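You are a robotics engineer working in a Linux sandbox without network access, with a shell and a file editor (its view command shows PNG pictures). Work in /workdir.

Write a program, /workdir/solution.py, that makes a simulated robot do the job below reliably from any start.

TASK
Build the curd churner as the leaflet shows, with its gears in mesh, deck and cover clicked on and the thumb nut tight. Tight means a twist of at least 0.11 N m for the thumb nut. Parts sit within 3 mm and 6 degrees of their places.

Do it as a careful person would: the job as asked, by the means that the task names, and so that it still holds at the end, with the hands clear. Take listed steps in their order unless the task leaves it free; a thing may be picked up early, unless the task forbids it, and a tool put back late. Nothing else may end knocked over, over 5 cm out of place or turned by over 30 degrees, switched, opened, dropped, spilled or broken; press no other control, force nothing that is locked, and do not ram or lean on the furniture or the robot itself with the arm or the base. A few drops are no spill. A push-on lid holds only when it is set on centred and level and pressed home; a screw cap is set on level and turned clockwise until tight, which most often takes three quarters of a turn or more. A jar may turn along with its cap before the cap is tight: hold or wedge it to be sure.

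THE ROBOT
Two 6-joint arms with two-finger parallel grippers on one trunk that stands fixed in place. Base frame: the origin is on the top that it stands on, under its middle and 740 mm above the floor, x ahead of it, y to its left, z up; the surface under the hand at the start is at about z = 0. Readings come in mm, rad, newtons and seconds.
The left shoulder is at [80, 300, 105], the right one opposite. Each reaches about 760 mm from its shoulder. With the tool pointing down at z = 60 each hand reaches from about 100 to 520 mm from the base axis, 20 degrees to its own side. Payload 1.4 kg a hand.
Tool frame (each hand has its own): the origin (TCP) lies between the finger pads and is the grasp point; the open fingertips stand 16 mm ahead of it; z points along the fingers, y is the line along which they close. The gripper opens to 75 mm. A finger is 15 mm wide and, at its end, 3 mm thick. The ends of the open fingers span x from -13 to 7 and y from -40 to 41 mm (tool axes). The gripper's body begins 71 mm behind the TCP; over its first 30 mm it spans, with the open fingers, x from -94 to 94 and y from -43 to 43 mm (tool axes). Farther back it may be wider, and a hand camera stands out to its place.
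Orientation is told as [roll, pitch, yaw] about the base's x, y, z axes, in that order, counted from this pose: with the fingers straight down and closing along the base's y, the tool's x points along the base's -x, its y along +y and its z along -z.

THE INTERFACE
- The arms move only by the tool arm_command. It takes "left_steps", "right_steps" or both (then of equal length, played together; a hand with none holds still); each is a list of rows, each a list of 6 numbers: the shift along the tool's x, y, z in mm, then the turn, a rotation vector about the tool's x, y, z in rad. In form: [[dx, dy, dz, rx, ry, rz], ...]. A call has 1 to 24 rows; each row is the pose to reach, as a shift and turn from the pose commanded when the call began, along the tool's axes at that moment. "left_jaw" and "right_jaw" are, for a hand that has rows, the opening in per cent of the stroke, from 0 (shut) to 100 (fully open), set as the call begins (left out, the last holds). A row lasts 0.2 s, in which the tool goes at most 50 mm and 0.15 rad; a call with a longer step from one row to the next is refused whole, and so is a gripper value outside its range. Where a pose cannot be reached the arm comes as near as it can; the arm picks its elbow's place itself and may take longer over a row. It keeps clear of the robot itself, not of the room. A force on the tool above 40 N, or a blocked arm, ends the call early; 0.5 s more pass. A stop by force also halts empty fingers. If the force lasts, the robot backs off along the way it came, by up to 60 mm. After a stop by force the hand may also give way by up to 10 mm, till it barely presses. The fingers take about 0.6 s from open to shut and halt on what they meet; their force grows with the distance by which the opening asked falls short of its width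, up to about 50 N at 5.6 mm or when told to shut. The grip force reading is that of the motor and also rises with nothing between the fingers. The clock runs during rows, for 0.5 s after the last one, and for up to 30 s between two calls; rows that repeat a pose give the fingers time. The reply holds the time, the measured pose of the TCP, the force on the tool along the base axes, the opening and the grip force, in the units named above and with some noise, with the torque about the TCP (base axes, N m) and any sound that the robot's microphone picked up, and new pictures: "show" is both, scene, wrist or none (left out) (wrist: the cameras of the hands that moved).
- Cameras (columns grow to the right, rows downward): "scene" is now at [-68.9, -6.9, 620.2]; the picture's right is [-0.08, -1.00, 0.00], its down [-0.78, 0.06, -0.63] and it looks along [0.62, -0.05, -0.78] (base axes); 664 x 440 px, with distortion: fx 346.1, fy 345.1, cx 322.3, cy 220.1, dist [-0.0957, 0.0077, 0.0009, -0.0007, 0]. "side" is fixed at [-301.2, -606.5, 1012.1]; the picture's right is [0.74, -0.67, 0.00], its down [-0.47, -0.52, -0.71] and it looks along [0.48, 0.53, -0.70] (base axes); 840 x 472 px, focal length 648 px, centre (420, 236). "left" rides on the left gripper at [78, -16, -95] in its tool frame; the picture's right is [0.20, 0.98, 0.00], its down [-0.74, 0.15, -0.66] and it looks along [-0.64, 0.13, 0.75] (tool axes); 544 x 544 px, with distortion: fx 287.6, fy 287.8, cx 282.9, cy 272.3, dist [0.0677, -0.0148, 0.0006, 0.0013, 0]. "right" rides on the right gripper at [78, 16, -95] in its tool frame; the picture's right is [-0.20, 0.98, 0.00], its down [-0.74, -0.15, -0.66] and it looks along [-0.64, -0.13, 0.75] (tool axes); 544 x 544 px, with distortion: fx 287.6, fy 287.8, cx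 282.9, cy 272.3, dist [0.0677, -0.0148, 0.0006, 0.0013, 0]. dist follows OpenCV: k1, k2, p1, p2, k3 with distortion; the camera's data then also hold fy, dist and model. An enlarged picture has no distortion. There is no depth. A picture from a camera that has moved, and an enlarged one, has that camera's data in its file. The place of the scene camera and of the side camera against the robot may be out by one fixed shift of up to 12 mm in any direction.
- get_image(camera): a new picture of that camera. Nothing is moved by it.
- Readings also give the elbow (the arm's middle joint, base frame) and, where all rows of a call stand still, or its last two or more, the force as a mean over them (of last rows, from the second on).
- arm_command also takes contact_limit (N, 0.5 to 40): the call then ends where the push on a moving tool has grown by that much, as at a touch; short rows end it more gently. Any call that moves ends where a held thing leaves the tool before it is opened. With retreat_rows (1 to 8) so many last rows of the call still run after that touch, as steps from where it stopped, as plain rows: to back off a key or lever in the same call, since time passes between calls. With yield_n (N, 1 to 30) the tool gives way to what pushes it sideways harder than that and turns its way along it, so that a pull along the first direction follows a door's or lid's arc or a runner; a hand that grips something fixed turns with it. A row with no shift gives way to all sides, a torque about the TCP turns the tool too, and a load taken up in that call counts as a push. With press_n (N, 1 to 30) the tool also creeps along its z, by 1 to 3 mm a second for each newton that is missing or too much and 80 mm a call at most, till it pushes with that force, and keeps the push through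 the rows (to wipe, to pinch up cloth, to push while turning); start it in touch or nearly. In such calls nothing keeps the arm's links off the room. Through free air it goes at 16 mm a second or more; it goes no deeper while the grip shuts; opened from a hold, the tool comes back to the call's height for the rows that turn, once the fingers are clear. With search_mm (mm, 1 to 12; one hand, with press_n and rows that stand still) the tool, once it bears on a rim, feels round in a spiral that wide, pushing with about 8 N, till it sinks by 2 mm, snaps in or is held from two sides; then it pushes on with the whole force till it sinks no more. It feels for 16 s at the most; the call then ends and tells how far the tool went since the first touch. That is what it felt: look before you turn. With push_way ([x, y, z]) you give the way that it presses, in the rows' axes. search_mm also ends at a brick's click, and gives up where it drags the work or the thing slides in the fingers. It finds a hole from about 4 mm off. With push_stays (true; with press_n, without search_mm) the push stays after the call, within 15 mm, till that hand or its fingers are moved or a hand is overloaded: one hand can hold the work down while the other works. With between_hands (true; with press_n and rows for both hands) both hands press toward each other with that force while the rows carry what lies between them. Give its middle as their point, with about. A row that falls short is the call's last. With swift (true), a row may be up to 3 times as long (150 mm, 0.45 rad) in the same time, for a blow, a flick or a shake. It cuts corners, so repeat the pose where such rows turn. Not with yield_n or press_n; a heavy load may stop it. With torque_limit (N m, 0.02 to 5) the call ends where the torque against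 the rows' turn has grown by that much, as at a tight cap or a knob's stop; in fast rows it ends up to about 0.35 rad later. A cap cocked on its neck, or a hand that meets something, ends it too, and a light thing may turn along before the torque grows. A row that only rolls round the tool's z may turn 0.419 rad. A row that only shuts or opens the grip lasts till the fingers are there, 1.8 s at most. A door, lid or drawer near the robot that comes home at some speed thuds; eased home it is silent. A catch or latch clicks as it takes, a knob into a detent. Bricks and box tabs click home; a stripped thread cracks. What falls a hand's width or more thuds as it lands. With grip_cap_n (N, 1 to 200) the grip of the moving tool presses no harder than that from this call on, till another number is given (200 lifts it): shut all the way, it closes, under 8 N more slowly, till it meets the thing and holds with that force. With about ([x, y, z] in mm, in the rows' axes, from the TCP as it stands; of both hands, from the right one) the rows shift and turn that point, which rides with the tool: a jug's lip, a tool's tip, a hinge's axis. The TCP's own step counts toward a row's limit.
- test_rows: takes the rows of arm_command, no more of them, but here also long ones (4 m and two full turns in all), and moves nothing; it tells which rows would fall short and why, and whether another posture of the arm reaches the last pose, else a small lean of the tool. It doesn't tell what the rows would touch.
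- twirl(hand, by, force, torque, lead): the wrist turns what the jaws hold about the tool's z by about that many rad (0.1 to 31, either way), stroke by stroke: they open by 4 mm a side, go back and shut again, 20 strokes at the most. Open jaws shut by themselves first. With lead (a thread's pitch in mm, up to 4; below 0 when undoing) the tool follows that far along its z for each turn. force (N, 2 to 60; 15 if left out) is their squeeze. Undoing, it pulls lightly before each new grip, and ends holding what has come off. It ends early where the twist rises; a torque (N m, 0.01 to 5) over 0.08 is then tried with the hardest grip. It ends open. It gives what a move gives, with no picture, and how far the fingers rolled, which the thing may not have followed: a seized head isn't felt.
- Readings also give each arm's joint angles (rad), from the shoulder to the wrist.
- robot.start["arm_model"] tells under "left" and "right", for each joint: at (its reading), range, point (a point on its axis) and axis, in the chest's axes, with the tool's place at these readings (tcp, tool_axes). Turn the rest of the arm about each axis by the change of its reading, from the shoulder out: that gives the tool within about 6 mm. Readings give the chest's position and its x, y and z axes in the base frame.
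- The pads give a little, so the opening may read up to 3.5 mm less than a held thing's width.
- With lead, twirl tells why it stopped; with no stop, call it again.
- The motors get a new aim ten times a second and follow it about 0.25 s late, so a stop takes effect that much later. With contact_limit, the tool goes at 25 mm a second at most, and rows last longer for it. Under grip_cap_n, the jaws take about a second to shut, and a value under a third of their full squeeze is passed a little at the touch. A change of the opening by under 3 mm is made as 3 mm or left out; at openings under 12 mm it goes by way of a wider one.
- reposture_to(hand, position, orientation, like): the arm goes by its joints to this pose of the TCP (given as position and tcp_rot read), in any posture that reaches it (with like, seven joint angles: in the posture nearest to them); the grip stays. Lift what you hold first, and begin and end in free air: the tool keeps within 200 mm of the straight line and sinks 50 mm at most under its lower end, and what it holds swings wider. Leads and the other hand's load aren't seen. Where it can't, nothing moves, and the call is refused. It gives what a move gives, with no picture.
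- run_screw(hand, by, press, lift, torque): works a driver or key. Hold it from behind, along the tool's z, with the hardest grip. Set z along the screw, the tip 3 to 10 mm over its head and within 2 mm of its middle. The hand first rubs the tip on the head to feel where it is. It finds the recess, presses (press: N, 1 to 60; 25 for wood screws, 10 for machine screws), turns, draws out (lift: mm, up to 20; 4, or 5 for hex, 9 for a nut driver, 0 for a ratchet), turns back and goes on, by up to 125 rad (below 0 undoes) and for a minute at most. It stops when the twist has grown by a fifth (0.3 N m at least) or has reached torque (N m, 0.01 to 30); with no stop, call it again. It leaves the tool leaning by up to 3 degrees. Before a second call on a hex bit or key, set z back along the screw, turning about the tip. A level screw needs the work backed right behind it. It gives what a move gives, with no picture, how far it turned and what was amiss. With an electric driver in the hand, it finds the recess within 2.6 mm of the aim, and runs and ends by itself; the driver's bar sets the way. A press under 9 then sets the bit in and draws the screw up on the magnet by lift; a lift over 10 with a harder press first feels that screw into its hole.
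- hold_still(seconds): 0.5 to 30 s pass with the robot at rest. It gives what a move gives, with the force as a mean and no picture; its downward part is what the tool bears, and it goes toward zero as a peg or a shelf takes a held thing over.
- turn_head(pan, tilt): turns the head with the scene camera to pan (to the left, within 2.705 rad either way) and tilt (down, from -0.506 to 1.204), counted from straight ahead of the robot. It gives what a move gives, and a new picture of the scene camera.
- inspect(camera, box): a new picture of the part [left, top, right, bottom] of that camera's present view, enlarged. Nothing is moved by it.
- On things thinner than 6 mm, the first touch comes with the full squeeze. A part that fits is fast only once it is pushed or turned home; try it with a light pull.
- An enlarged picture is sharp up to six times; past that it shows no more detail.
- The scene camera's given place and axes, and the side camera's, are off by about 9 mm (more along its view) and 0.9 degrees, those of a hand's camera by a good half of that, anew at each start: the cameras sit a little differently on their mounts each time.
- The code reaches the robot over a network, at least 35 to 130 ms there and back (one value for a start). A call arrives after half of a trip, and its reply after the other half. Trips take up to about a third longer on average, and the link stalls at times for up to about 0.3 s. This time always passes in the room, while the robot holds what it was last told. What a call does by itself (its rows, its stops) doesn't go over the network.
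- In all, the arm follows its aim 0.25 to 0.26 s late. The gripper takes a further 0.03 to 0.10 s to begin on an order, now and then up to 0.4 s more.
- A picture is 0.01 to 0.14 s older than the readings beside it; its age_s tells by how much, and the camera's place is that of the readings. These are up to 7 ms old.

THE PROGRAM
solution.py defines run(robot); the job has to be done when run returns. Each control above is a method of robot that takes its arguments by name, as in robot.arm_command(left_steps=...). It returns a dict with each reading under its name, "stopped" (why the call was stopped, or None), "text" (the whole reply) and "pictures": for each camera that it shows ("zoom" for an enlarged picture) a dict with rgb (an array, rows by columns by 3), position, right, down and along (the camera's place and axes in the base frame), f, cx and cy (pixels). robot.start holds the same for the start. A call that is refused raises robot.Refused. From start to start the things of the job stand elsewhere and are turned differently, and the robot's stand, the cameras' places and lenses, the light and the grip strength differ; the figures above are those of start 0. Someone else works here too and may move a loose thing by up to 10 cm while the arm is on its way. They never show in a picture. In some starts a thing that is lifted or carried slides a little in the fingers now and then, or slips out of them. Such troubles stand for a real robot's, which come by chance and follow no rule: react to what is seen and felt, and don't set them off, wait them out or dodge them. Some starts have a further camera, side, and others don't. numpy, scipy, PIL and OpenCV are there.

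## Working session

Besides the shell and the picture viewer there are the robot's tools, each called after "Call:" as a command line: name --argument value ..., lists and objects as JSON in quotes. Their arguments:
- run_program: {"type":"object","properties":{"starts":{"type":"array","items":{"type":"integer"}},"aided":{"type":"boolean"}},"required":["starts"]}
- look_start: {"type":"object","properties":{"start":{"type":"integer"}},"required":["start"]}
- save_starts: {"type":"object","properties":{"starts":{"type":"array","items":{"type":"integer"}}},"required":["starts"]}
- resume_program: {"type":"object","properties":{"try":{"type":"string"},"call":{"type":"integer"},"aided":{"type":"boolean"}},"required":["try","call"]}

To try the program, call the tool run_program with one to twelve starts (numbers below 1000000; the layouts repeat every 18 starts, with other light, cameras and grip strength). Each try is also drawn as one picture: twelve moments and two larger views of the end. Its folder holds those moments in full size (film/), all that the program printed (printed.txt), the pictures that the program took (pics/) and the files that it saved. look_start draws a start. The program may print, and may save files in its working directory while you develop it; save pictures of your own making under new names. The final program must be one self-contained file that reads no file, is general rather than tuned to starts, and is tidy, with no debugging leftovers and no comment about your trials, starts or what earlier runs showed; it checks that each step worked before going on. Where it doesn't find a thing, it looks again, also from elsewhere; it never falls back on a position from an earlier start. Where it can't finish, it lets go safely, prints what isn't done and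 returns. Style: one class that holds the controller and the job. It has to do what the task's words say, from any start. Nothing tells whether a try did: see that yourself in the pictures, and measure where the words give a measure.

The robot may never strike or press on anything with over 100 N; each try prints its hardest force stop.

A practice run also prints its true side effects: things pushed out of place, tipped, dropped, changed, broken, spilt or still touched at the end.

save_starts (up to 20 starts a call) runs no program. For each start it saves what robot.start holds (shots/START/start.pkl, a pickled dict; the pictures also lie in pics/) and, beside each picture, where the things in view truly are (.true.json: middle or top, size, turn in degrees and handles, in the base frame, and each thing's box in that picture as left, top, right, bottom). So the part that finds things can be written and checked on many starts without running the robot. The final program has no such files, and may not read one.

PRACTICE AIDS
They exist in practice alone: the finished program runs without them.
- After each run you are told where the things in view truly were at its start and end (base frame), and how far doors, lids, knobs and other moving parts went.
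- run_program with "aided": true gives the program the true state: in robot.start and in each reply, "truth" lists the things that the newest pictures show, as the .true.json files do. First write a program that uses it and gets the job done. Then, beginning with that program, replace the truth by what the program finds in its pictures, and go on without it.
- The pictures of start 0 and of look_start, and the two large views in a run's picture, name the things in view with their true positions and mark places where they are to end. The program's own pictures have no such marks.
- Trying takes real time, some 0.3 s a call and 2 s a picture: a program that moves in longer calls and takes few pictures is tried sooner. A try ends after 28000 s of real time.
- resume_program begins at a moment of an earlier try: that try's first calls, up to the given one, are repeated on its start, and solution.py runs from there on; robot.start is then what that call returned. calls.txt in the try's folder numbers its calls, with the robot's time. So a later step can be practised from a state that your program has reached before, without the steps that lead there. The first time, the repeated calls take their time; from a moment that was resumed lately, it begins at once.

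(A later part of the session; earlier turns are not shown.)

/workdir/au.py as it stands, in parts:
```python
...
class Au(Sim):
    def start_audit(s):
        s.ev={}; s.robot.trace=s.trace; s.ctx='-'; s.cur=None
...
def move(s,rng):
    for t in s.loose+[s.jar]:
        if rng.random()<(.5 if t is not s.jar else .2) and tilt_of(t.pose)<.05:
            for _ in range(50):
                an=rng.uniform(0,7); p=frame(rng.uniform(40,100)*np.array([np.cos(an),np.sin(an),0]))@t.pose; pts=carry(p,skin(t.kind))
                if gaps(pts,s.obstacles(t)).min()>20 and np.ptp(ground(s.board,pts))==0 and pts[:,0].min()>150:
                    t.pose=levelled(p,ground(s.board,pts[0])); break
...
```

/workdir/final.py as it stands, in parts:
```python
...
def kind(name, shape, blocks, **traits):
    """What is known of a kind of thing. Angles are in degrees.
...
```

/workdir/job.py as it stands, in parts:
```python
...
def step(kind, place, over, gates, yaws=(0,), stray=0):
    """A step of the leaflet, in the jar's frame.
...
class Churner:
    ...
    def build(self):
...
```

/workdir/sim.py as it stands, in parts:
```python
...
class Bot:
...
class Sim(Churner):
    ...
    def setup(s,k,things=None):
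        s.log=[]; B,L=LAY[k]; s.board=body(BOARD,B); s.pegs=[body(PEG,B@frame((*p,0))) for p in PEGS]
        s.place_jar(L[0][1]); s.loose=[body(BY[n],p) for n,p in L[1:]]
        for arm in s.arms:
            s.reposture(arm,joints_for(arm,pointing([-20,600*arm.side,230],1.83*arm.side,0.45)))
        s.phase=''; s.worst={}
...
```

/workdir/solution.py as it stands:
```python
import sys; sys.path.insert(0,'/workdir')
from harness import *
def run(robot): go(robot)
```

Call:
run_program --starts '[126,128,129,131,133,134,135,136,138,140,141,143]'

```text
start 126: the program ran to its end; ended at 911 s after 546 calls; force stops 0; side effects: none; picture: runs/053_start126/film.png
truly, at the start (base frame, mm): churner beater middle [257.0, 190.0, 51.0], turned 103.0 degrees; small gear middle [216.0, -131.0, 14.0], turned -146.0 degrees; churner beater middle [276.0, 260.0, 51.0], turned 71.0 degrees; small gear middle [210.0, -4.0, 9.0], turned -151.0 degrees; big gear middle [308.0, -275.0, 32.0], turned -134.0 degrees; churner crank middle [295.0, 344.0, 24.0], turned 93.0 degrees; gear deck middle [464.0, 263.0, 43.0], turned 75.0 degrees; gear cover middle [378.0, -132.0, 18.0], turned -174.0 degrees; thumb nut middle [423.0, -295.0, 17.0], turned -177.0 degrees; churner jar middle [345.0, 40.0, 44.0], turned -90.0 degrees; churner work board middle [375.0, 40.0, 12.0], turned -90.0 degrees; purple stock tumbler middle [680.0, -425.0, 45.0], turned 90.0 degrees; blue stock tumbler middle [585.0, 575.0, 45.0], turned 90.0 degrees; churner leaflet middle [652.0, -38.0, 133.0], turned -90.0 degrees; red stock tumbler middle [675.0, -510.0, 45.0], turned 90.0 degrees; yellow stock tumbler middle [685.0, 505.0, 45.0], turned 90.0 degrees
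truly, at the end (base frame, mm): churner beater middle [326.0, 57.0, 58.0], turned 42.0 degrees; small gear middle [326.0, 57.0, 92.0], turned -53.0 degrees; churner beater middle [362.0, 56.0, 58.0], turned -14.0 degrees; small gear middle [362.0, 56.0, 92.0], turned 163.0 degrees; big gear middle [344.0, 22.0, 106.0], turned -87.0 degrees; churner crank middle [345.0, -3.0, 131.0], turned -89.0 degrees; gear deck middle [344.0, 36.0, 107.0], turned -91.0 degrees; gear cover middle [344.0, 36.0, 108.0], turned -91.0 degrees; thumb nut middle [344.0, 22.0, 137.0], turned -134.0 degrees
The churner is built and its thumb nut is tight.
calls 546 real 1995

start 128: the program ran to its end; ended at 1139 s after 634 calls; force stops 0; side effects: none; picture: runs/053_start128/film.png
truly, at the start (base frame, mm): churner beater middle [148.0, 363.0, 12.0], turned 119.0 degrees; small gear middle [236.0, -207.0, 18.0], turned 30.0 degrees; churner beater middle [232.0, 435.0, 51.0], turned 140.0 degrees; small gear middle [299.0, -261.0, 18.0], turned -144.0 degrees; big gear middle [208.0, -58.0, 28.0], turned 45.0 degrees; churner crank middle [233.0, 142.0, 24.0], turned 45.0 degrees; gear deck middle [458.0, 258.0, 43.0], turned -111.0 degrees; gear cover middle [475.0, -2.0, 18.0], turned -104.0 degrees; thumb nut middle [362.0, -170.0, 17.0], turned 178.0 degrees; churner jar middle [345.0, 90.0, 44.0], turned -90.0 degrees; churner work board middle [375.0, 90.0, 12.0], turned -90.0 degrees; purple stock tumbler middle [680.0, -375.0, 45.0], turned 90.0 degrees; churner leaflet middle [648.0, 90.0, 133.0], turned -90.0 degrees; red stock tumbler middle [675.0, -460.0, 45.0], turned 90.0 degrees; blue stock tumbler middle [585.0, 625.0, 45.0],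 turned 90.0 degrees; yellow stock tumbler middle [685.0, 555.0, 45.0], turned 90.0 degrees
truly, at the end (base frame, mm): churner beater middle [328.0, 106.0, 58.0], turned 11.0 degrees; small gear middle [364.0, 105.0, 92.0], turned 101.0 degrees; churner beater middle [364.0, 105.0, 58.0], turned 15.0 degrees; small gear middle [328.0, 106.0, 92.0], turned -84.0 degrees; big gear middle [346.0, 71.0, 106.0], turned 149.0 degrees; churner crank middle [345.0, 46.0, 131.0], turned -93.0 degrees; gear deck middle [346.0, 85.0, 107.0], turned -91.0 degrees; gear cover middle [346.0, 85.0, 108.0], turned -90.0 degrees; thumb nut middle [346.0, 71.0, 137.0], turned -152.0 degrees
The churner is built and its thumb nut is tight.
calls 634 real 2277

start 129: the program ran to its end; ended at 1088 s after 669 calls; force stops 0; side effects: none; picture: runs/053_start129/film.png
truly, at the start (base frame, mm): churner beater middle [150.0, 149.0, 12.0], turned 54.0 degrees; small gear middle [229.0, -276.0, 18.0], turned -115.0 degrees; churner beater middle [149.0, 239.0, 16.0], turned -93.0 degrees; small gear middle [261.0, -53.0, 18.0], turned -94.0 degrees; big gear middle [231.0, -201.0, 32.0], turned -161.0 degrees; churner crank middle [301.0, 244.0, 24.0], turned 177.0 degrees; gear deck middle [472.0, 98.0, 43.0], turned 12.0 degrees; gear cover middle [431.0, -210.0, 18.0], turned -80.0 degrees; thumb nut middle [357.0, -319.0, 17.0], turned 26.0 degrees; churner jar middle [345.0, -10.0, 44.0], turned -90.0 degrees; blue stock tumbler middle [585.0, 525.0, 45.0], turned 90.0 degrees; churner work board middle [375.0, -10.0, 12.0], turned -90.0 degrees; yellow stock tumbler middle [685.0, 455.0, 45.0], turned 90.0 degrees; purple stock tumbler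 middle [680.0, -475.0, 45.0], turned 90.0 degrees; green stock tumbler middle [670.0, 540.0, 45.0], turned 90.0 degrees; churner leaflet middle [648.0, -10.0, 133.0], turned -90.0 degrees
truly, at the end (base frame, mm): churner beater middle [365.0, 6.0, 58.0], turned 59.0 degrees; small gear middle [365.0, 6.0, 92.0], turned -121.0 degrees; churner beater middle [329.0, 6.0, 58.0], turned 114.0 degrees; small gear middle [328.0, 6.0, 92.0], turned -66.0 degrees; big gear middle [346.0, -28.0, 106.0], turned -149.0 degrees; churner crank middle [347.0, -53.0, 131.0], turned -88.0 degrees; gear deck middle [347.0, -14.0, 107.0], turned -90.0 degrees; gear cover middle [347.0, -14.0, 108.0], turned -90.0 degrees; thumb nut middle [346.0, -28.0, 137.0], turned 63.0 degrees
The churner is built and its thumb nut is tight.
calls 669 real 2306

start 131: the program ran to its end; ended at 994 s after 589 calls; force stops 0; side effects: none; picture: runs/053_start131/film.png
truly, at the start (base frame, mm): churner beater middle [242.0, 272.0, 51.0], turned -122.0 degrees; small gear middle [234.0, -253.0, 18.0], turned -54.0 degrees; churner beater middle [248.0, 94.0, 51.0], turned 28.0 degrees; small gear middle [297.0, -354.0, 18.0], turned -119.0 degrees; big gear middle [200.0, -33.0, 27.0], turned 124.0 degrees; churner crank middle [200.0, 189.0, 15.0], turned -109.0 degrees; gear deck middle [472.0, -57.0, 43.0], turned 107.0 degrees; gear cover middle [403.0, -214.0, 18.0], turned 86.0 degrees; thumb nut middle [487.0, -250.0, 17.0], turned 171.0 degrees; churner jar middle [345.0, -10.0, 44.0], turned -90.0 degrees; blue stock tumbler middle [585.0, 525.0, 45.0], turned 90.0 degrees; churner work board middle [375.0, -10.0, 12.0], turned -90.0 degrees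; yellow stock tumbler middle [685.0, 455.0, 45.0], turned 90.0 degrees; purple stock tumbler middle [680.0, -475.0, 45.0], turned 90.0 degrees; green stock tumbler middle [670.0, 540.0, 45.0], turned 90.0 degrees; churner leaflet middle [650.0, -3.0, 133.0], turned -90.0 degrees
truly, at the end (base frame, mm): churner beater middle [330.0, 6.0, 58.0], turned 158.0 degrees; small gear middle [330.0, 6.0, 92.0], turned -23.0 degrees; churner beater middle [366.0, 5.0, 58.0], turned -17.0 degrees; small gear middle [366.0, 5.0, 92.0], turned -107.0 degrees; big gear middle [346.0, -28.0, 106.0], turned 32.0 degrees; churner crank middle [346.0, -54.0, 131.0], turned -90.0 degrees; gear deck middle [347.0, -14.0, 107.0], turned -93.0 degrees; gear cover middle [347.0, -14.0, 108.0], turned -93.0 degrees; thumb nut middle [346.0, -28.0, 137.0], turned -164.0 degrees
Trying again: the deck is not where it was.
The churner is built and its thumb nut is tight.
calls 589 real 2185

start 133: the program ran to its end; ended at 1072 s after 616 calls; force stops 0; side effects: none; picture: runs/053_start133/film.png
truly, at the start (base frame, mm): churner beater middle [154.0, 70.0, 12.0], turned -93.0 degrees; small gear middle [195.0, -157.0, 9.0], turned 101.0 degrees; churner beater middle [303.0, 313.0, 51.0], turned -120.0 degrees; small gear middle [242.0, -328.0, 18.0], turned 106.0 degrees; big gear middle [185.0, -73.0, 23.0], turned -42.0 degrees; churner crank middle [192.0, 222.0, 15.0], turned 54.0 degrees; gear deck middle [425.0, 160.0, 43.0], turned -90.0 degrees; gear cover middle [408.0, -174.0, 18.0], turned 29.0 degrees; thumb nut middle [459.0, -304.0, 17.0], turned -56.0 degrees; churner jar middle [345.0, -10.0, 44.0], turned -90.0 degrees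; blue stock tumbler middle [585.0, 525.0, 45.0], turned 90.0 degrees; churner work board middle [375.0, -10.0, 12.0], turned -90.0 degrees; yellow stock tumbler middle [685.0, 455.0, 45.0], turned 90.0 degrees; purple stock tumbler middle [680.0, -475.0, 45.0], turned 90.0 degrees; green stock tumbler middle [670.0, 540.0, 45.0], turned 90.0 degrees; churner leaflet middle [646.0, 4.0, 133.0], turned -92.0 degrees
truly, at the end (base frame, mm): churner beater middle [328.0, 7.0, 58.0], turned -79.0 degrees; small gear middle [364.0, 7.0, 92.0], turned 164.0 degrees; churner beater middle [364.0, 7.0, 58.0], turned 165.0 degrees; small gear middle [328.0, 7.0, 92.0], turned 98.0 degrees; big gear middle [345.0, -27.0, 106.0], turned -89.0 degrees; churner crank middle [345.0, -52.0, 131.0], turned -90.0 degrees; gear deck middle [345.0, -13.0, 107.0], turned -91.0 degrees; gear cover middle [345.0, -13.0, 108.0], turned -91.0 degrees; thumb nut middle [345.0, -27.0, 137.0], turned -13.0 degrees
Trying again: the big gear is not where it was.
The churner is built and its thumb nut is tight.
calls 616 real 2273

start 134: the program ran to its end; ended at 1092 s after 648 calls; force stops 0; side effects: none; picture: runs/053_start134/film.png
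truly, at the start (base frame, mm): churner beater middle [261.0, 103.0, 51.0], turned 46.0 degrees; small gear middle [235.0, 188.0, 18.0], turned 163.0 degrees; churner beater middle [239.0, 394.0, 51.0], turned 47.0 degrees; small gear middle [231.0, 35.0, 18.0], turned -132.0 degrees; big gear middle [244.0, -200.0, 32.0], turned 36.0 degrees; churner crank middle [210.0, 278.0, 21.0], turned -19.0 degrees; gear deck middle [342.0, 272.0, 43.0], turned 69.0 degrees; gear cover middle [374.0, -134.0, 18.0], turned -29.0 degrees; thumb nut middle [469.0, -247.0, 17.0], turned -50.0 degrees; churner jar middle [345.0, 90.0, 44.0], turned -90.0 degrees; churner work board middle [375.0, 90.0, 12.0], turned -90.0 degrees; purple stock tumbler middle [680.0, -375.0, 45.0], turned 90.0 degrees; churner leaflet middle [648.0, 90.0, 133.0], turned -90.0 degrees; red stock tumbler middle [675.0, -460.0, 45.0], turned 90.0 degrees; blue stock tumbler middle [585.0, 625.0, 45.0], turned 90.0 degrees; yellow stock tumbler middle [685.0, 555.0, 45.0], turned 90.0 degrees
truly, at the end (base frame, mm): churner beater middle [329.0, 104.0, 58.0], turned 41.0 degrees; small gear middle [328.0, 104.0, 92.0], turned 126.0 degrees; churner beater middle [364.0, 104.0, 58.0], turned -75.0 degrees; small gear middle [364.0, 104.0, 92.0], turned -78.0 degrees; big gear middle [346.0, 70.0, 106.0], turned 92.0 degrees; churner crank middle [346.0, 45.0, 131.0], turned -90.0 degrees; gear deck middle [346.0, 84.0, 107.0], turned -91.0 degrees; gear cover middle [346.0, 84.0, 108.0], turned -90.0 degrees; thumb nut middle [346.0, 70.0, 137.0], turned -10.0 degrees
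Trying again: the left hand does not get through.
Trying again: the left hand does not get through.
The churner is built and its thumb nut is tight.
calls 648 real 2312

start 135: the program ran to its end; ended at 1063 s after 588 calls; force stops 0; side effects: none; picture: runs/053_start135/film.png
truly, at the start (base frame, mm): churner beater middle [256.0, 30.0, 51.0], turned -143.0 degrees; small gear middle [250.0, 223.0, 18.0], turned 24.0 degrees; churner beater middle [257.0, 421.0, 51.0], turned 118.0 degrees; small gear middle [205.0, -135.0, 9.0], turned -95.0 degrees; big gear middle [229.0, -243.0, 32.0], turned -56.0 degrees; churner crank middle [189.0, 155.0, 15.0], turned 20.0 degrees; gear deck middle [413.0, 277.0, 43.0], turned -54.0 degrees; gear cover middle [454.0, -126.0, 18.0], turned -140.0 degrees; thumb nut middle [413.0, -305.0, 13.0], turned 25.0 degrees; churner jar middle [345.0, 90.0, 44.0], turned -90.0 degrees; churner work board middle [375.0, 90.0, 12.0], turned -90.0 degrees; purple stock tumbler middle [680.0, -375.0, 45.0], turned 90.0 degrees; churner leaflet middle [652.0, 115.0, 133.0], turned -90.0 degrees; red stock tumbler middle [675.0, -460.0, 45.0], turned 90.0 degrees; blue stock tumbler middle [585.0, 625.0, 45.0], turned 90.0 degrees; yellow stock tumbler middle [685.0, 555.0, 45.0], turned 90.0 degrees
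truly, at the end (base frame, mm): churner beater middle [332.0, 110.0, 58.0], turned -171.0 degrees; small gear middle [368.0, 107.0, 92.0], turned 13.0 degrees; churner beater middle [368.0, 107.0, 58.0], turned 12.0 degrees; small gear middle [333.0, 110.0, 92.0], turned -81.0 degrees; big gear middle [347.0, 75.0, 106.0], turned -96.0 degrees; churner crank middle [345.0, 49.0, 131.0], turned -94.0 degrees; gear deck middle [348.0, 89.0, 107.0], turned -95.0 degrees; gear cover middle [348.0, 89.0, 108.0], turned -95.0 degrees; thumb nut middle [347.0, 75.0, 137.0], turned -166.0 degrees
The churner is built and its thumb nut is tight.
calls 588 real 2172

start 136: the program ran to its end; ended at 1065 s after 606 calls; force stops 0; side effects: none; picture: runs/053_start136/film.png
truly, at the start (base frame, mm): churner beater middle [147.0, 222.0, 12.0], turned 117.0 degrees; small gear middle [301.0, 194.0, 18.0], turned -40.0 degrees; churner beater middle [208.0, 373.0, 42.0], turned 9.0 degrees; small gear middle [236.0, 88.0, 18.0], turned -115.0 degrees; big gear middle [210.0, -171.0, 29.0], turned -150.0 degrees; churner crank middle [310.0, 377.0, 24.0], turned 32.0 degrees; gear deck middle [433.0, 282.0, 43.0], turned 39.0 degrees; gear cover middle [355.0, -63.0, 18.0], turned -70.0 degrees; thumb nut middle [362.0, -255.0, 17.0], turned 160.0 degrees; churner jar middle [345.0, 90.0, 44.0], turned -90.0 degrees; churner work board middle [375.0, 90.0, 12.0], turned -90.0 degrees; purple stock tumbler middle [680.0, -375.0, 45.0], turned 90.0 degrees; churner leaflet middle [645.0, 114.0, 133.0], turned -91.0 degrees; red stock tumbler middle [675.0, -460.0, 45.0], turned 90.0 degrees; blue stock tumbler middle [585.0, 625.0, 45.0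], turned 90.0 degrees; yellow stock tumbler middle [685.0, 555.0, 45.0], turned 90.0 degrees
truly, at the end (base frame, mm): churner beater middle [327.0, 104.0, 58.0], turned 156.0 degrees; small gear middle [327.0, 104.0, 92.0], turned -30.0 degrees; churner beater middle [362.0, 104.0, 58.0], turned -50.0 degrees; small gear middle [362.0, 104.0, 92.0], turned -145.0 degrees; big gear middle [345.0, 70.0, 106.0], turned -28.0 degrees; churner crank middle [346.0, 45.0, 131.0], turned -88.0 degrees; gear deck middle [345.0, 84.0, 107.0], turned -90.0 degrees; gear cover middle [345.0, 84.0, 108.0], turned -90.0 degrees; thumb nut middle [344.0, 70.0, 137.0], turned -155.0 degrees
The churner is built and its thumb nut is tight.
calls 606 real 2301

start 138: the program ran to its end; ended at 979 s after 589 calls; force stops 0; side effects: none; picture: runs/053_start138/film.png
truly, at the start (base frame, mm): churner beater middle [229.0, 139.0, 51.0], turned 148.0 degrees; small gear middle [242.0, -222.0, 18.0], turned 171.0 degrees; churner beater middle [263.0, -87.0, 51.0], turned -165.0 degrees; small gear middle [228.0, -154.0, 18.0], turned -167.0 degrees; big gear middle [306.0, -308.0, 32.0], turned -132.0 degrees; churner crank middle [299.0, 453.0, 11.0], turned -11.0 degrees; gear deck middle [480.0, 40.0, 43.0], turned -83.0 degrees; gear cover middle [446.0, -181.0, 18.0], turned 110.0 degrees; thumb nut middle [396.0, -316.0, 17.0], turned 103.0 degrees; churner jar middle [345.0, 40.0, 44.0], turned -90.0 degrees; churner work board middle [375.0, 40.0, 12.0], turned -90.0 degrees; purple stock tumbler middle [680.0, -425.0, 45.0], turned 90.0 degrees; blue stock tumbler middle [585.0, 575.0, 45.0], turned 90.0 degrees; churner leaflet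 middle [648.0, 40.0, 133.0], turned -90.0 degrees; red stock tumbler middle [675.0, -510.0, 45.0], turned 90.0 degrees; yellow stock tumbler middle [685.0, 505.0, 45.0], turned 90.0 degrees
truly, at the end (base frame, mm): churner beater middle [364.0, 58.0, 58.0], turned 106.0 degrees; small gear middle [328.0, 58.0, 92.0], turned -169.0 degrees; churner beater middle [328.0, 58.0, 58.0], turned -168.0 degrees; small gear middle [363.0, 58.0, 92.0], turned -164.0 degrees; big gear middle [346.0, 24.0, 106.0], turned -90.0 degrees; churner crank middle [345.0, -1.0, 131.0], turned -92.0 degrees; gear deck middle [345.0, 38.0, 107.0], turned -91.0 degrees; gear cover middle [345.0, 38.0, 108.0], turned -91.0 degrees; thumb nut middle [345.0, 24.0, 137.0], turned 162.0 degrees
The churner is built and its thumb nut is tight.
calls 589 real 2144

start 140: the program ran to its end; ended at 1152 s after 652 calls; force stops 0; side effects: none; picture: runs/053_start140/film.png
truly, at the start (base frame, mm): churner beater middle [147.0, 356.0, 12.0], turned -114.0 degrees; small gear middle [218.0, 66.0, 14.0], turned 19.0 degrees; churner beater middle [229.0, 215.0, 51.0], turned 51.0 degrees; small gear middle [316.0, -157.0, 18.0], turned -123.0 degrees; big gear middle [243.0, -200.0, 32.0], turned -170.0 degrees; churner crank middle [274.0, 433.0, 24.0], turned -124.0 degrees; gear deck middle [395.0, 219.0, 43.0], turned -78.0 degrees; gear cover middle [473.0, 40.0, 18.0], turned 98.0 degrees; thumb nut middle [472.0, -175.0, 17.0], turned -58.0 degrees; churner jar middle [345.0, 90.0, 44.0], turned -90.0 degrees; churner work board middle [375.0, 90.0, 12.0], turned -90.0 degrees; purple stock tumbler middle [680.0, -375.0, 45.0], turned 90.0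 degrees; churner leaflet middle [648.0, 90.0, 133.0], turned -90.0 degrees; red stock tumbler middle [675.0, -460.0, 45.0], turned 90.0 degrees; blue stock tumbler middle [585.0, 625.0, 45.0], turned 90.0 degrees; yellow stock tumbler middle [685.0, 555.0, 45.0], turned 90.0 degrees
truly, at the end (base frame, mm): churner beater middle [329.0, 108.0, 58.0], turned 42.0 degrees; small gear middle [365.0, 107.0, 92.0], turned 169.0 degrees; churner beater middle [365.0, 107.0, 58.0], turned -14.0 degrees; small gear middle [329.0, 108.0, 92.0], turned -137.0 degrees; big gear middle [347.0, 73.0, 106.0], turned -149.0 degrees; churner crank middle [346.0, 48.0, 131.0], turned -91.0 degrees; gear deck middle [347.0, 87.0, 107.0], turned -91.0 degrees; gear cover middle [347.0, 87.0, 108.0], turned -91.0 degrees; thumb nut middle [346.0, 73.0, 137.0], turned -33.0 degrees
The churner is built and its thumb nut is tight.
calls 652 real 2296

start 141: the program ran to its end; ended at 1016 s after 608 calls; force stops 0; side effects: none; picture: runs/053_start141/film.png
truly, at the start (base frame, mm): churner beater middle [236.0, 192.0, 51.0], turned 50.0 degrees; small gear middle [302.0, -290.0, 18.0], turned 177.0 degrees; churner beater middle [164.0, 328.0, 16.0], turned 83.0 degrees; small gear middle [197.0, -78.0, 9.0], turned -130.0 degrees; big gear middle [261.0, -349.0, 32.0], turned 176.0 degrees; churner crank middle [321.0, 357.0, 24.0], turned -140.0 degrees; gear deck middle [372.0, 154.0, 43.0], turned -79.0 degrees; gear cover middle [481.0, -29.0, 18.0], turned -83.0 degrees; thumb nut middle [447.0, -356.0, 17.0], turned 0.0 degrees; churner jar middle [345.0, -10.0, 44.0], turned -90.0 degrees; blue stock tumbler middle [585.0, 525.0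, 45.0], turned 90.0 degrees; churner work board middle [375.0, -10.0, 12.0], turned -90.0 degrees; yellow stock tumbler middle [685.0, 455.0, 45.0], turned 90.0 degrees; purple stock tumbler middle [680.0, -475.0, 45.0], turned 90.0 degrees; green stock tumbler middle [670.0, 540.0, 45.0], turned 90.0 degrees; churner leaflet middle [648.0, -10.0, 133.0], turned -90.0 degrees
truly, at the end (base frame, mm): churner beater middle [366.0, 2.0, 58.0], turned -16.0 degrees; small gear middle [366.0, 2.0, 92.0], turned -107.0 degrees; churner beater middle [329.0, 4.0, 58.0], turned 130.0 degrees; small gear middle [330.0, 4.0, 92.0], turned -142.0 degrees; big gear middle [346.0, -32.0, 106.0], turned -91.0 degrees; churner crank middle [345.0, -57.0, 131.0], turned -93.0 degrees; gear deck middle [346.0, -18.0, 107.0], turned -93.0 degrees; gear cover middle [346.0, -18.0, 108.0], turned -93.0 degrees; thumb nut middle [346.0, -31.0, 137.0], turned 42.0 degrees
The churner is built and its thumb nut is tight.
calls 608 real 2272

start 143: the program ran to its end; ended at 941 s after 570 calls; force stops 0; side effects: none; picture: runs/053_start143/film.png
truly, at the start (base frame, mm): churner beater middle [258.0, 289.0, 51.0], turned -93.0 degrees; small gear middle [161.0, -37.0, 9.0], turned 167.0 degrees; churner beater middle [154.0, 55.0, 42.0], turned 55.0 degrees; small gear middle [247.0, 126.0, 18.0], turned -4.0 degrees; big gear middle [212.0, -200.0, 32.0], turned -178.0 degrees; churner crank middle [154.0, 275.0, 15.0], turned -79.0 degrees; gear deck middle [355.0, 237.0, 43.0], turned 113.0 degrees; gear cover middle [364.0, -150.0, 18.0], turned 88.0 degrees; thumb nut middle [353.0, -302.0, 17.0], turned 92.0 degrees; purple stock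 tumbler middle [630.0, -425.0, 45.0], turned 90.0 degrees; churner work board middle [325.0, 40.0, 12.0], turned -90.0 degrees; churner jar middle [295.0, 40.0, 44.0], turned -90.0 degrees; blue stock tumbler middle [535.0, 575.0, 45.0], turned 90.0 degrees; churner leaflet middle [598.0, 40.0, 133.0], turned -90.0 degrees; red stock tumbler middle [625.0, -510.0, 45.0], turned 90.0 degrees; yellow stock tumbler middle [635.0, 505.0, 45.0], turned 90.0 degrees
truly, at the end (base frame, mm): churner beater middle [278.0, 55.0, 58.0], turned -165.0 degrees; small gear middle [314.0, 56.0, 92.0], turned 138.0 degrees; churner beater middle [314.0, 55.0, 58.0], turned 49.0 degrees; small gear middle [278.0, 55.0, 92.0], turned 13.0 degrees; big gear middle [297.0, 21.0, 106.0], turned -86.0 degrees; churner crank middle [297.0, -4.0, 131.0], turned -89.0 degrees; gear deck middle [296.0, 35.0, 107.0], turned -88.0 degrees; gear cover middle [296.0, 35.0, 108.0], turned -89.0 degrees; thumb nut middle [297.0, 21.0, 137.0], turned 154.0 degrees
The churner is built and its thumb nut is tight.
calls 570 real 2151
```

```bash
cd /workdir && cp final.py solution.py && cp final.py final_053.py; for d in runs/053*; do echo "== $d: $(grep -E 'TROUBLE|SHORT|STOPPED|ROUTE| crank -?[0-9.]+$|knob' $d/log.txt | grep -v 'torque grew' | cut -c1-170 | tr '\n' '|')"; done; grep -B12 -A3 SHORT runs/053_start134/log.txt | cut -c1-200
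```

```text
== runs/053_start126: #534 t886 knob 0.00|#540 t886 crank 2.13|
== runs/053_start128: #622 t1113 knob -4.00|#628 t1113 crank -2.72|
== runs/053_start129: #636 t1025 knob -8.00|#642 t1025 crank -3.73|#657 t1065 knob -4.00|#663 t1065 crank 1.67|
== runs/053_start131: #127 t250 TROUBLE the deck is not where it was|#577 t970 knob -6.00|#583 t970 crank 2.82|
== runs/053_start133: #284 t496 TROUBLE the big gear is not where it was|#604 t1047 knob -2.00|#610 t1047 crank 0.99|
== runs/053_start134: #393 t607 SHORT proached as far as the arm can: row 5 (row 5: the arm would meet the other arm; short by 5.0 mm and 0.017 rad)|#394 t608 TROUBLE the left hand does not get through|#430 t682 SHORT proached as far as the arm can: row 4 (row 4: the arm would meet the other arm; short by 4.0 mm and 0.017 rad)|#431 t683 TROUBLE the left hand does not get through|#636 t1066 knob 0.00|#642 t1066 crank 0.47|
== runs/053_start135: #553 t988 knob -4.00|#559 t988 crank -3.46|#576 t1036 knob 0.00|#582 t1036 crank 1.13|
== runs/053_start136: #594 t1038 knob -4.00|#600 t1038 crank 2.13|
== runs/053_start138: #577 t954 knob -4.00|#583 t954 crank -0.81|
== runs/053_start140: #640 t1125 knob -4.00|#646 t1125 crank 0.27|
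== runs/053_start141: #596 t992 knob -2.00|#602 t992 crank 0.52|
== runs/053_start143: #558 t915 knob -2.00|#564 t915 crank -0.13|
#366 t565 o077 look crank 88/548 91/165 [-0.3 -0.0 -0.5 -0.1 0.1 0.1 -0.9 -0.5 0.3 0.3]
#370 t568 o078 look crank 88/544 89/125 [-0.2 0.2 0.1 0.0 -0.0 0.1 0.1 0.1 -0.2 0.1]
#372 t572 gripped 17.10 18.60
#374 t573 o079 grip crank 87/548 [0.6 -0.8 -1.0 1.0 -0.1 0.2]
#380 t592 o080 grip crank 82/542 [-0.2 0.0 0.1 -0.2 0.1 -0.2]
#383 t592 o081 look jar 45/1383,79/386 62/1236,59/94 76/730,85/33 [0.3 -0.7 -0.2 0.2 -0.1 0.0 -0.1 0.1 0.0 -0.1]
#384 t596 SNAP
#386 t597 o082 grip crank 87/548 [-0.0 0.1 -0.1 -0.4 -0.3 -0.3]
#389 t597 o083 look jar 48/1386,85/336 62/1255,54/105 80/559,0/0 [0.1 -0.3 -0.3 0.1 -0.1 -0.0 -0.1 0.1 0.0 0.0]
#390 t601 off [-0.6 0.2 14.6 -4.7 -5.8 -0.2]
#391 t605 off [-2.4 -1.5 -0.3 -0.0 0.6 -0.0]
#391 t605 off [-2.4 -1.5 -0.3 -0.0 0.6 -0.0]
#393 t607 SHORT proached as far as the arm can: row 5 (row 5: the arm would meet the other arm; short by 5.0 mm and 0.017 rad)
#394 t608 TROUBLE the left hand does not get through
#410 t636 found jar 0.65 [349.2 79.2 74.2] 0.12
#410 t636 found thumb nut 0.65 [469.9 -259.5 16.3] 0.00
#410 t636 o084 survey jar 42/577,23/120,30/124,63/463,48/128,57/135,46/297,49/289,0/0,65/49,76/14,82/15 0
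#410 t636 SNAP
#417 t667 o085 grip crank 82/543 [-0.6 0.1 0.2 -0.4 -0.2 -0.8]
#420 t667 o086 look jar 45/1395,80/390 61/1245,58/100 76/744,84/40 [0.3 -0.5 -0.2 0.0 -0.1 -0.0 0.1 0.2 0.0 -0.0]
#421 t671 SNAP
#423 t672 o087 grip crank 86/541 [-0.0 0.1 -0.1 -0.2 -0.2 -0.2]
#426 t672 o088 look jar 48/1399,84/338 61/1258,56/107 79/543,0/0 [-0.4 -0.5 -0.6 0.0 -0.0 -0.0 -0.1 0.0 0.0 0.0]
#427 t676 off [-0.6 0.6 13.7 -5.1 -5.7 -0.3]
#428 t680 off [-2.3 -1.6 0.4 -0.0 0.6 -0.3]
#428 t680 off [-2.3 -1.6 0.4 -0.0 0.6 -0.3]
#430 t682 SHORT proached as far as the arm can: row 4 (row 4: the arm would meet the other arm; short by 4.0 mm and 0.017 rad)
#431 t683 TROUBLE the left hand does not get through
#447 t711 found jar 0.66 [349.0 78.9 74.2] 0.11
#447 t711 found thumb nut 0.63 [469.7 -259.8 16.3] 0.00
```

```bash
cd /workdir && cat > ar.py <<'E'
# arm-to-arm gaps per step
from au import *
import io,contextlib
class A(Au):
    def carry_out(s,step):
        s.ev={}; Au.carry_out(s,step); s.out.append('%s:%.0f'%(step.kind.name[:3],s.ev.get('arms',(99,))[0]+15))
for k in map(int,sys.argv[1:]):
    s=A(Bot(k%18)); s.setup(k%18); s.start_audit(); s.out=[]
    if k>=18: move(s,np.random.default_rng(k))
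    with contextlib.redirect_stdout(io.StringIO()): s.build()
    print(k,'t%.0f'%s.robot.t,' '.join(s.out),[(a[2][0],a[5]) for a in s.log if a[0]=='STEP' and a[1]=='crank'][-1],flush=True)
E
python ar.py 0 1 2 3 4 5 6 7 8 > v/s1.txt 2>&1 & python ar.py 9 10 11 12 13 14 15 16 17 > v/s2.txt; wait; cat v/s1.txt v/s2.txt; grep -h "STEP crank" runs/053_start134/log.txt
```

```text
0 t840 bea:107 bea:102 dec:73 sma:74 sma:114 big:107 cov:107 cra:40 thu:41 ('l', np.float64(18.6))
1 t791 bea:114 bea:110 dec:98 sma:82 sma:60 big:59 cov:111 cra:76 thu:103 ('r', np.float64(18.6))
2 t998 bea:111 bea:79 dec:84 sma:85 sma:84 big:74 cov:76 cra:78 thu:78 ('l', np.float64(24.0))
3 t965 bea:109 bea:110 dec:79 sma:75 sma:78 big:104 cov:104 cra:47 thu:50 ('l', np.float64(18.6))
4 t937 bea:113 bea:80 dec:64 sma:65 sma:55 big:74 cov:75 cra:85 thu:94 ('l', np.float64(24.0))
5 t770 bea:114 bea:109 dec:114 sma:77 sma:73 big:81 cov:109 cra:112 thu:103 ('r', np.float64(18.6))
6 t795 bea:112 bea:110 dec:83 sma:74 sma:70 big:98 cov:111 cra:79 thu:80 ('l', np.float64(24.0))
7 t833 bea:110 bea:109 dec:81 sma:72 sma:69 big:72 cov:110 cra:86 thu:86 ('l', np.float64(24.0))
8 t821 bea:110 bea:102 dec:71 sma:72 sma:109 big:113 cov:113 cra:25 thu:26 ('l', np.float64(18.6))
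9 t843 bea:112 bea:103 dec:73 sma:74 sma:106 big:105 cov:114 cra:27 thu:28 ('l', np.float64(18.6))
10 t925 bea:110 bea:103 dec:72 sma:73 sma:114 big:63 cov:75 cra:26 thu:27 ('l', np.float64(18.6))
11 t831 bea:108 bea:102 dec:79 sma:80 sma:80 big:72 cov:74 cra:32 thu:34 ('l', np.float64(18.6))
12 t892 bea:112 bea:104 dec:78 sma:79 sma:79 big:77 cov:108 cra:29 thu:30 ('l', np.float64(18.6))
13 t784 bea:79 bea:84 dec:81 sma:72 sma:67 big:79 cov:106 cra:101 thu:94 ('r', np.float64(18.6))
14 t989 bea:113 bea:102 dec:81 sma:82 sma:114 big:87 cov:72 cra:36 thu:37 ('l', np.float64(18.6))
15 t907 bea:114 bea:110 dec:79 sma:80 sma:78 big:72 cov:107 cra:38 thu:40 ('l', np.float64(18.6))
16 t805 bea:111 bea:104 dec:105 sma:104 sma:98 big:64 cov:80 cra:86 thu:91 ('l', np.float64(24.0))
17 t817 bea:106 bea:102 dec:89 sma:94 sma:101 big:109 cov:109 cra:39 thu:102 ('r', np.float64(18.6))
#359 t539 STEP crank left True 6.20 18.60 20.00
#452 t728 STEP crank left True 5.85 18.60 20.00
```

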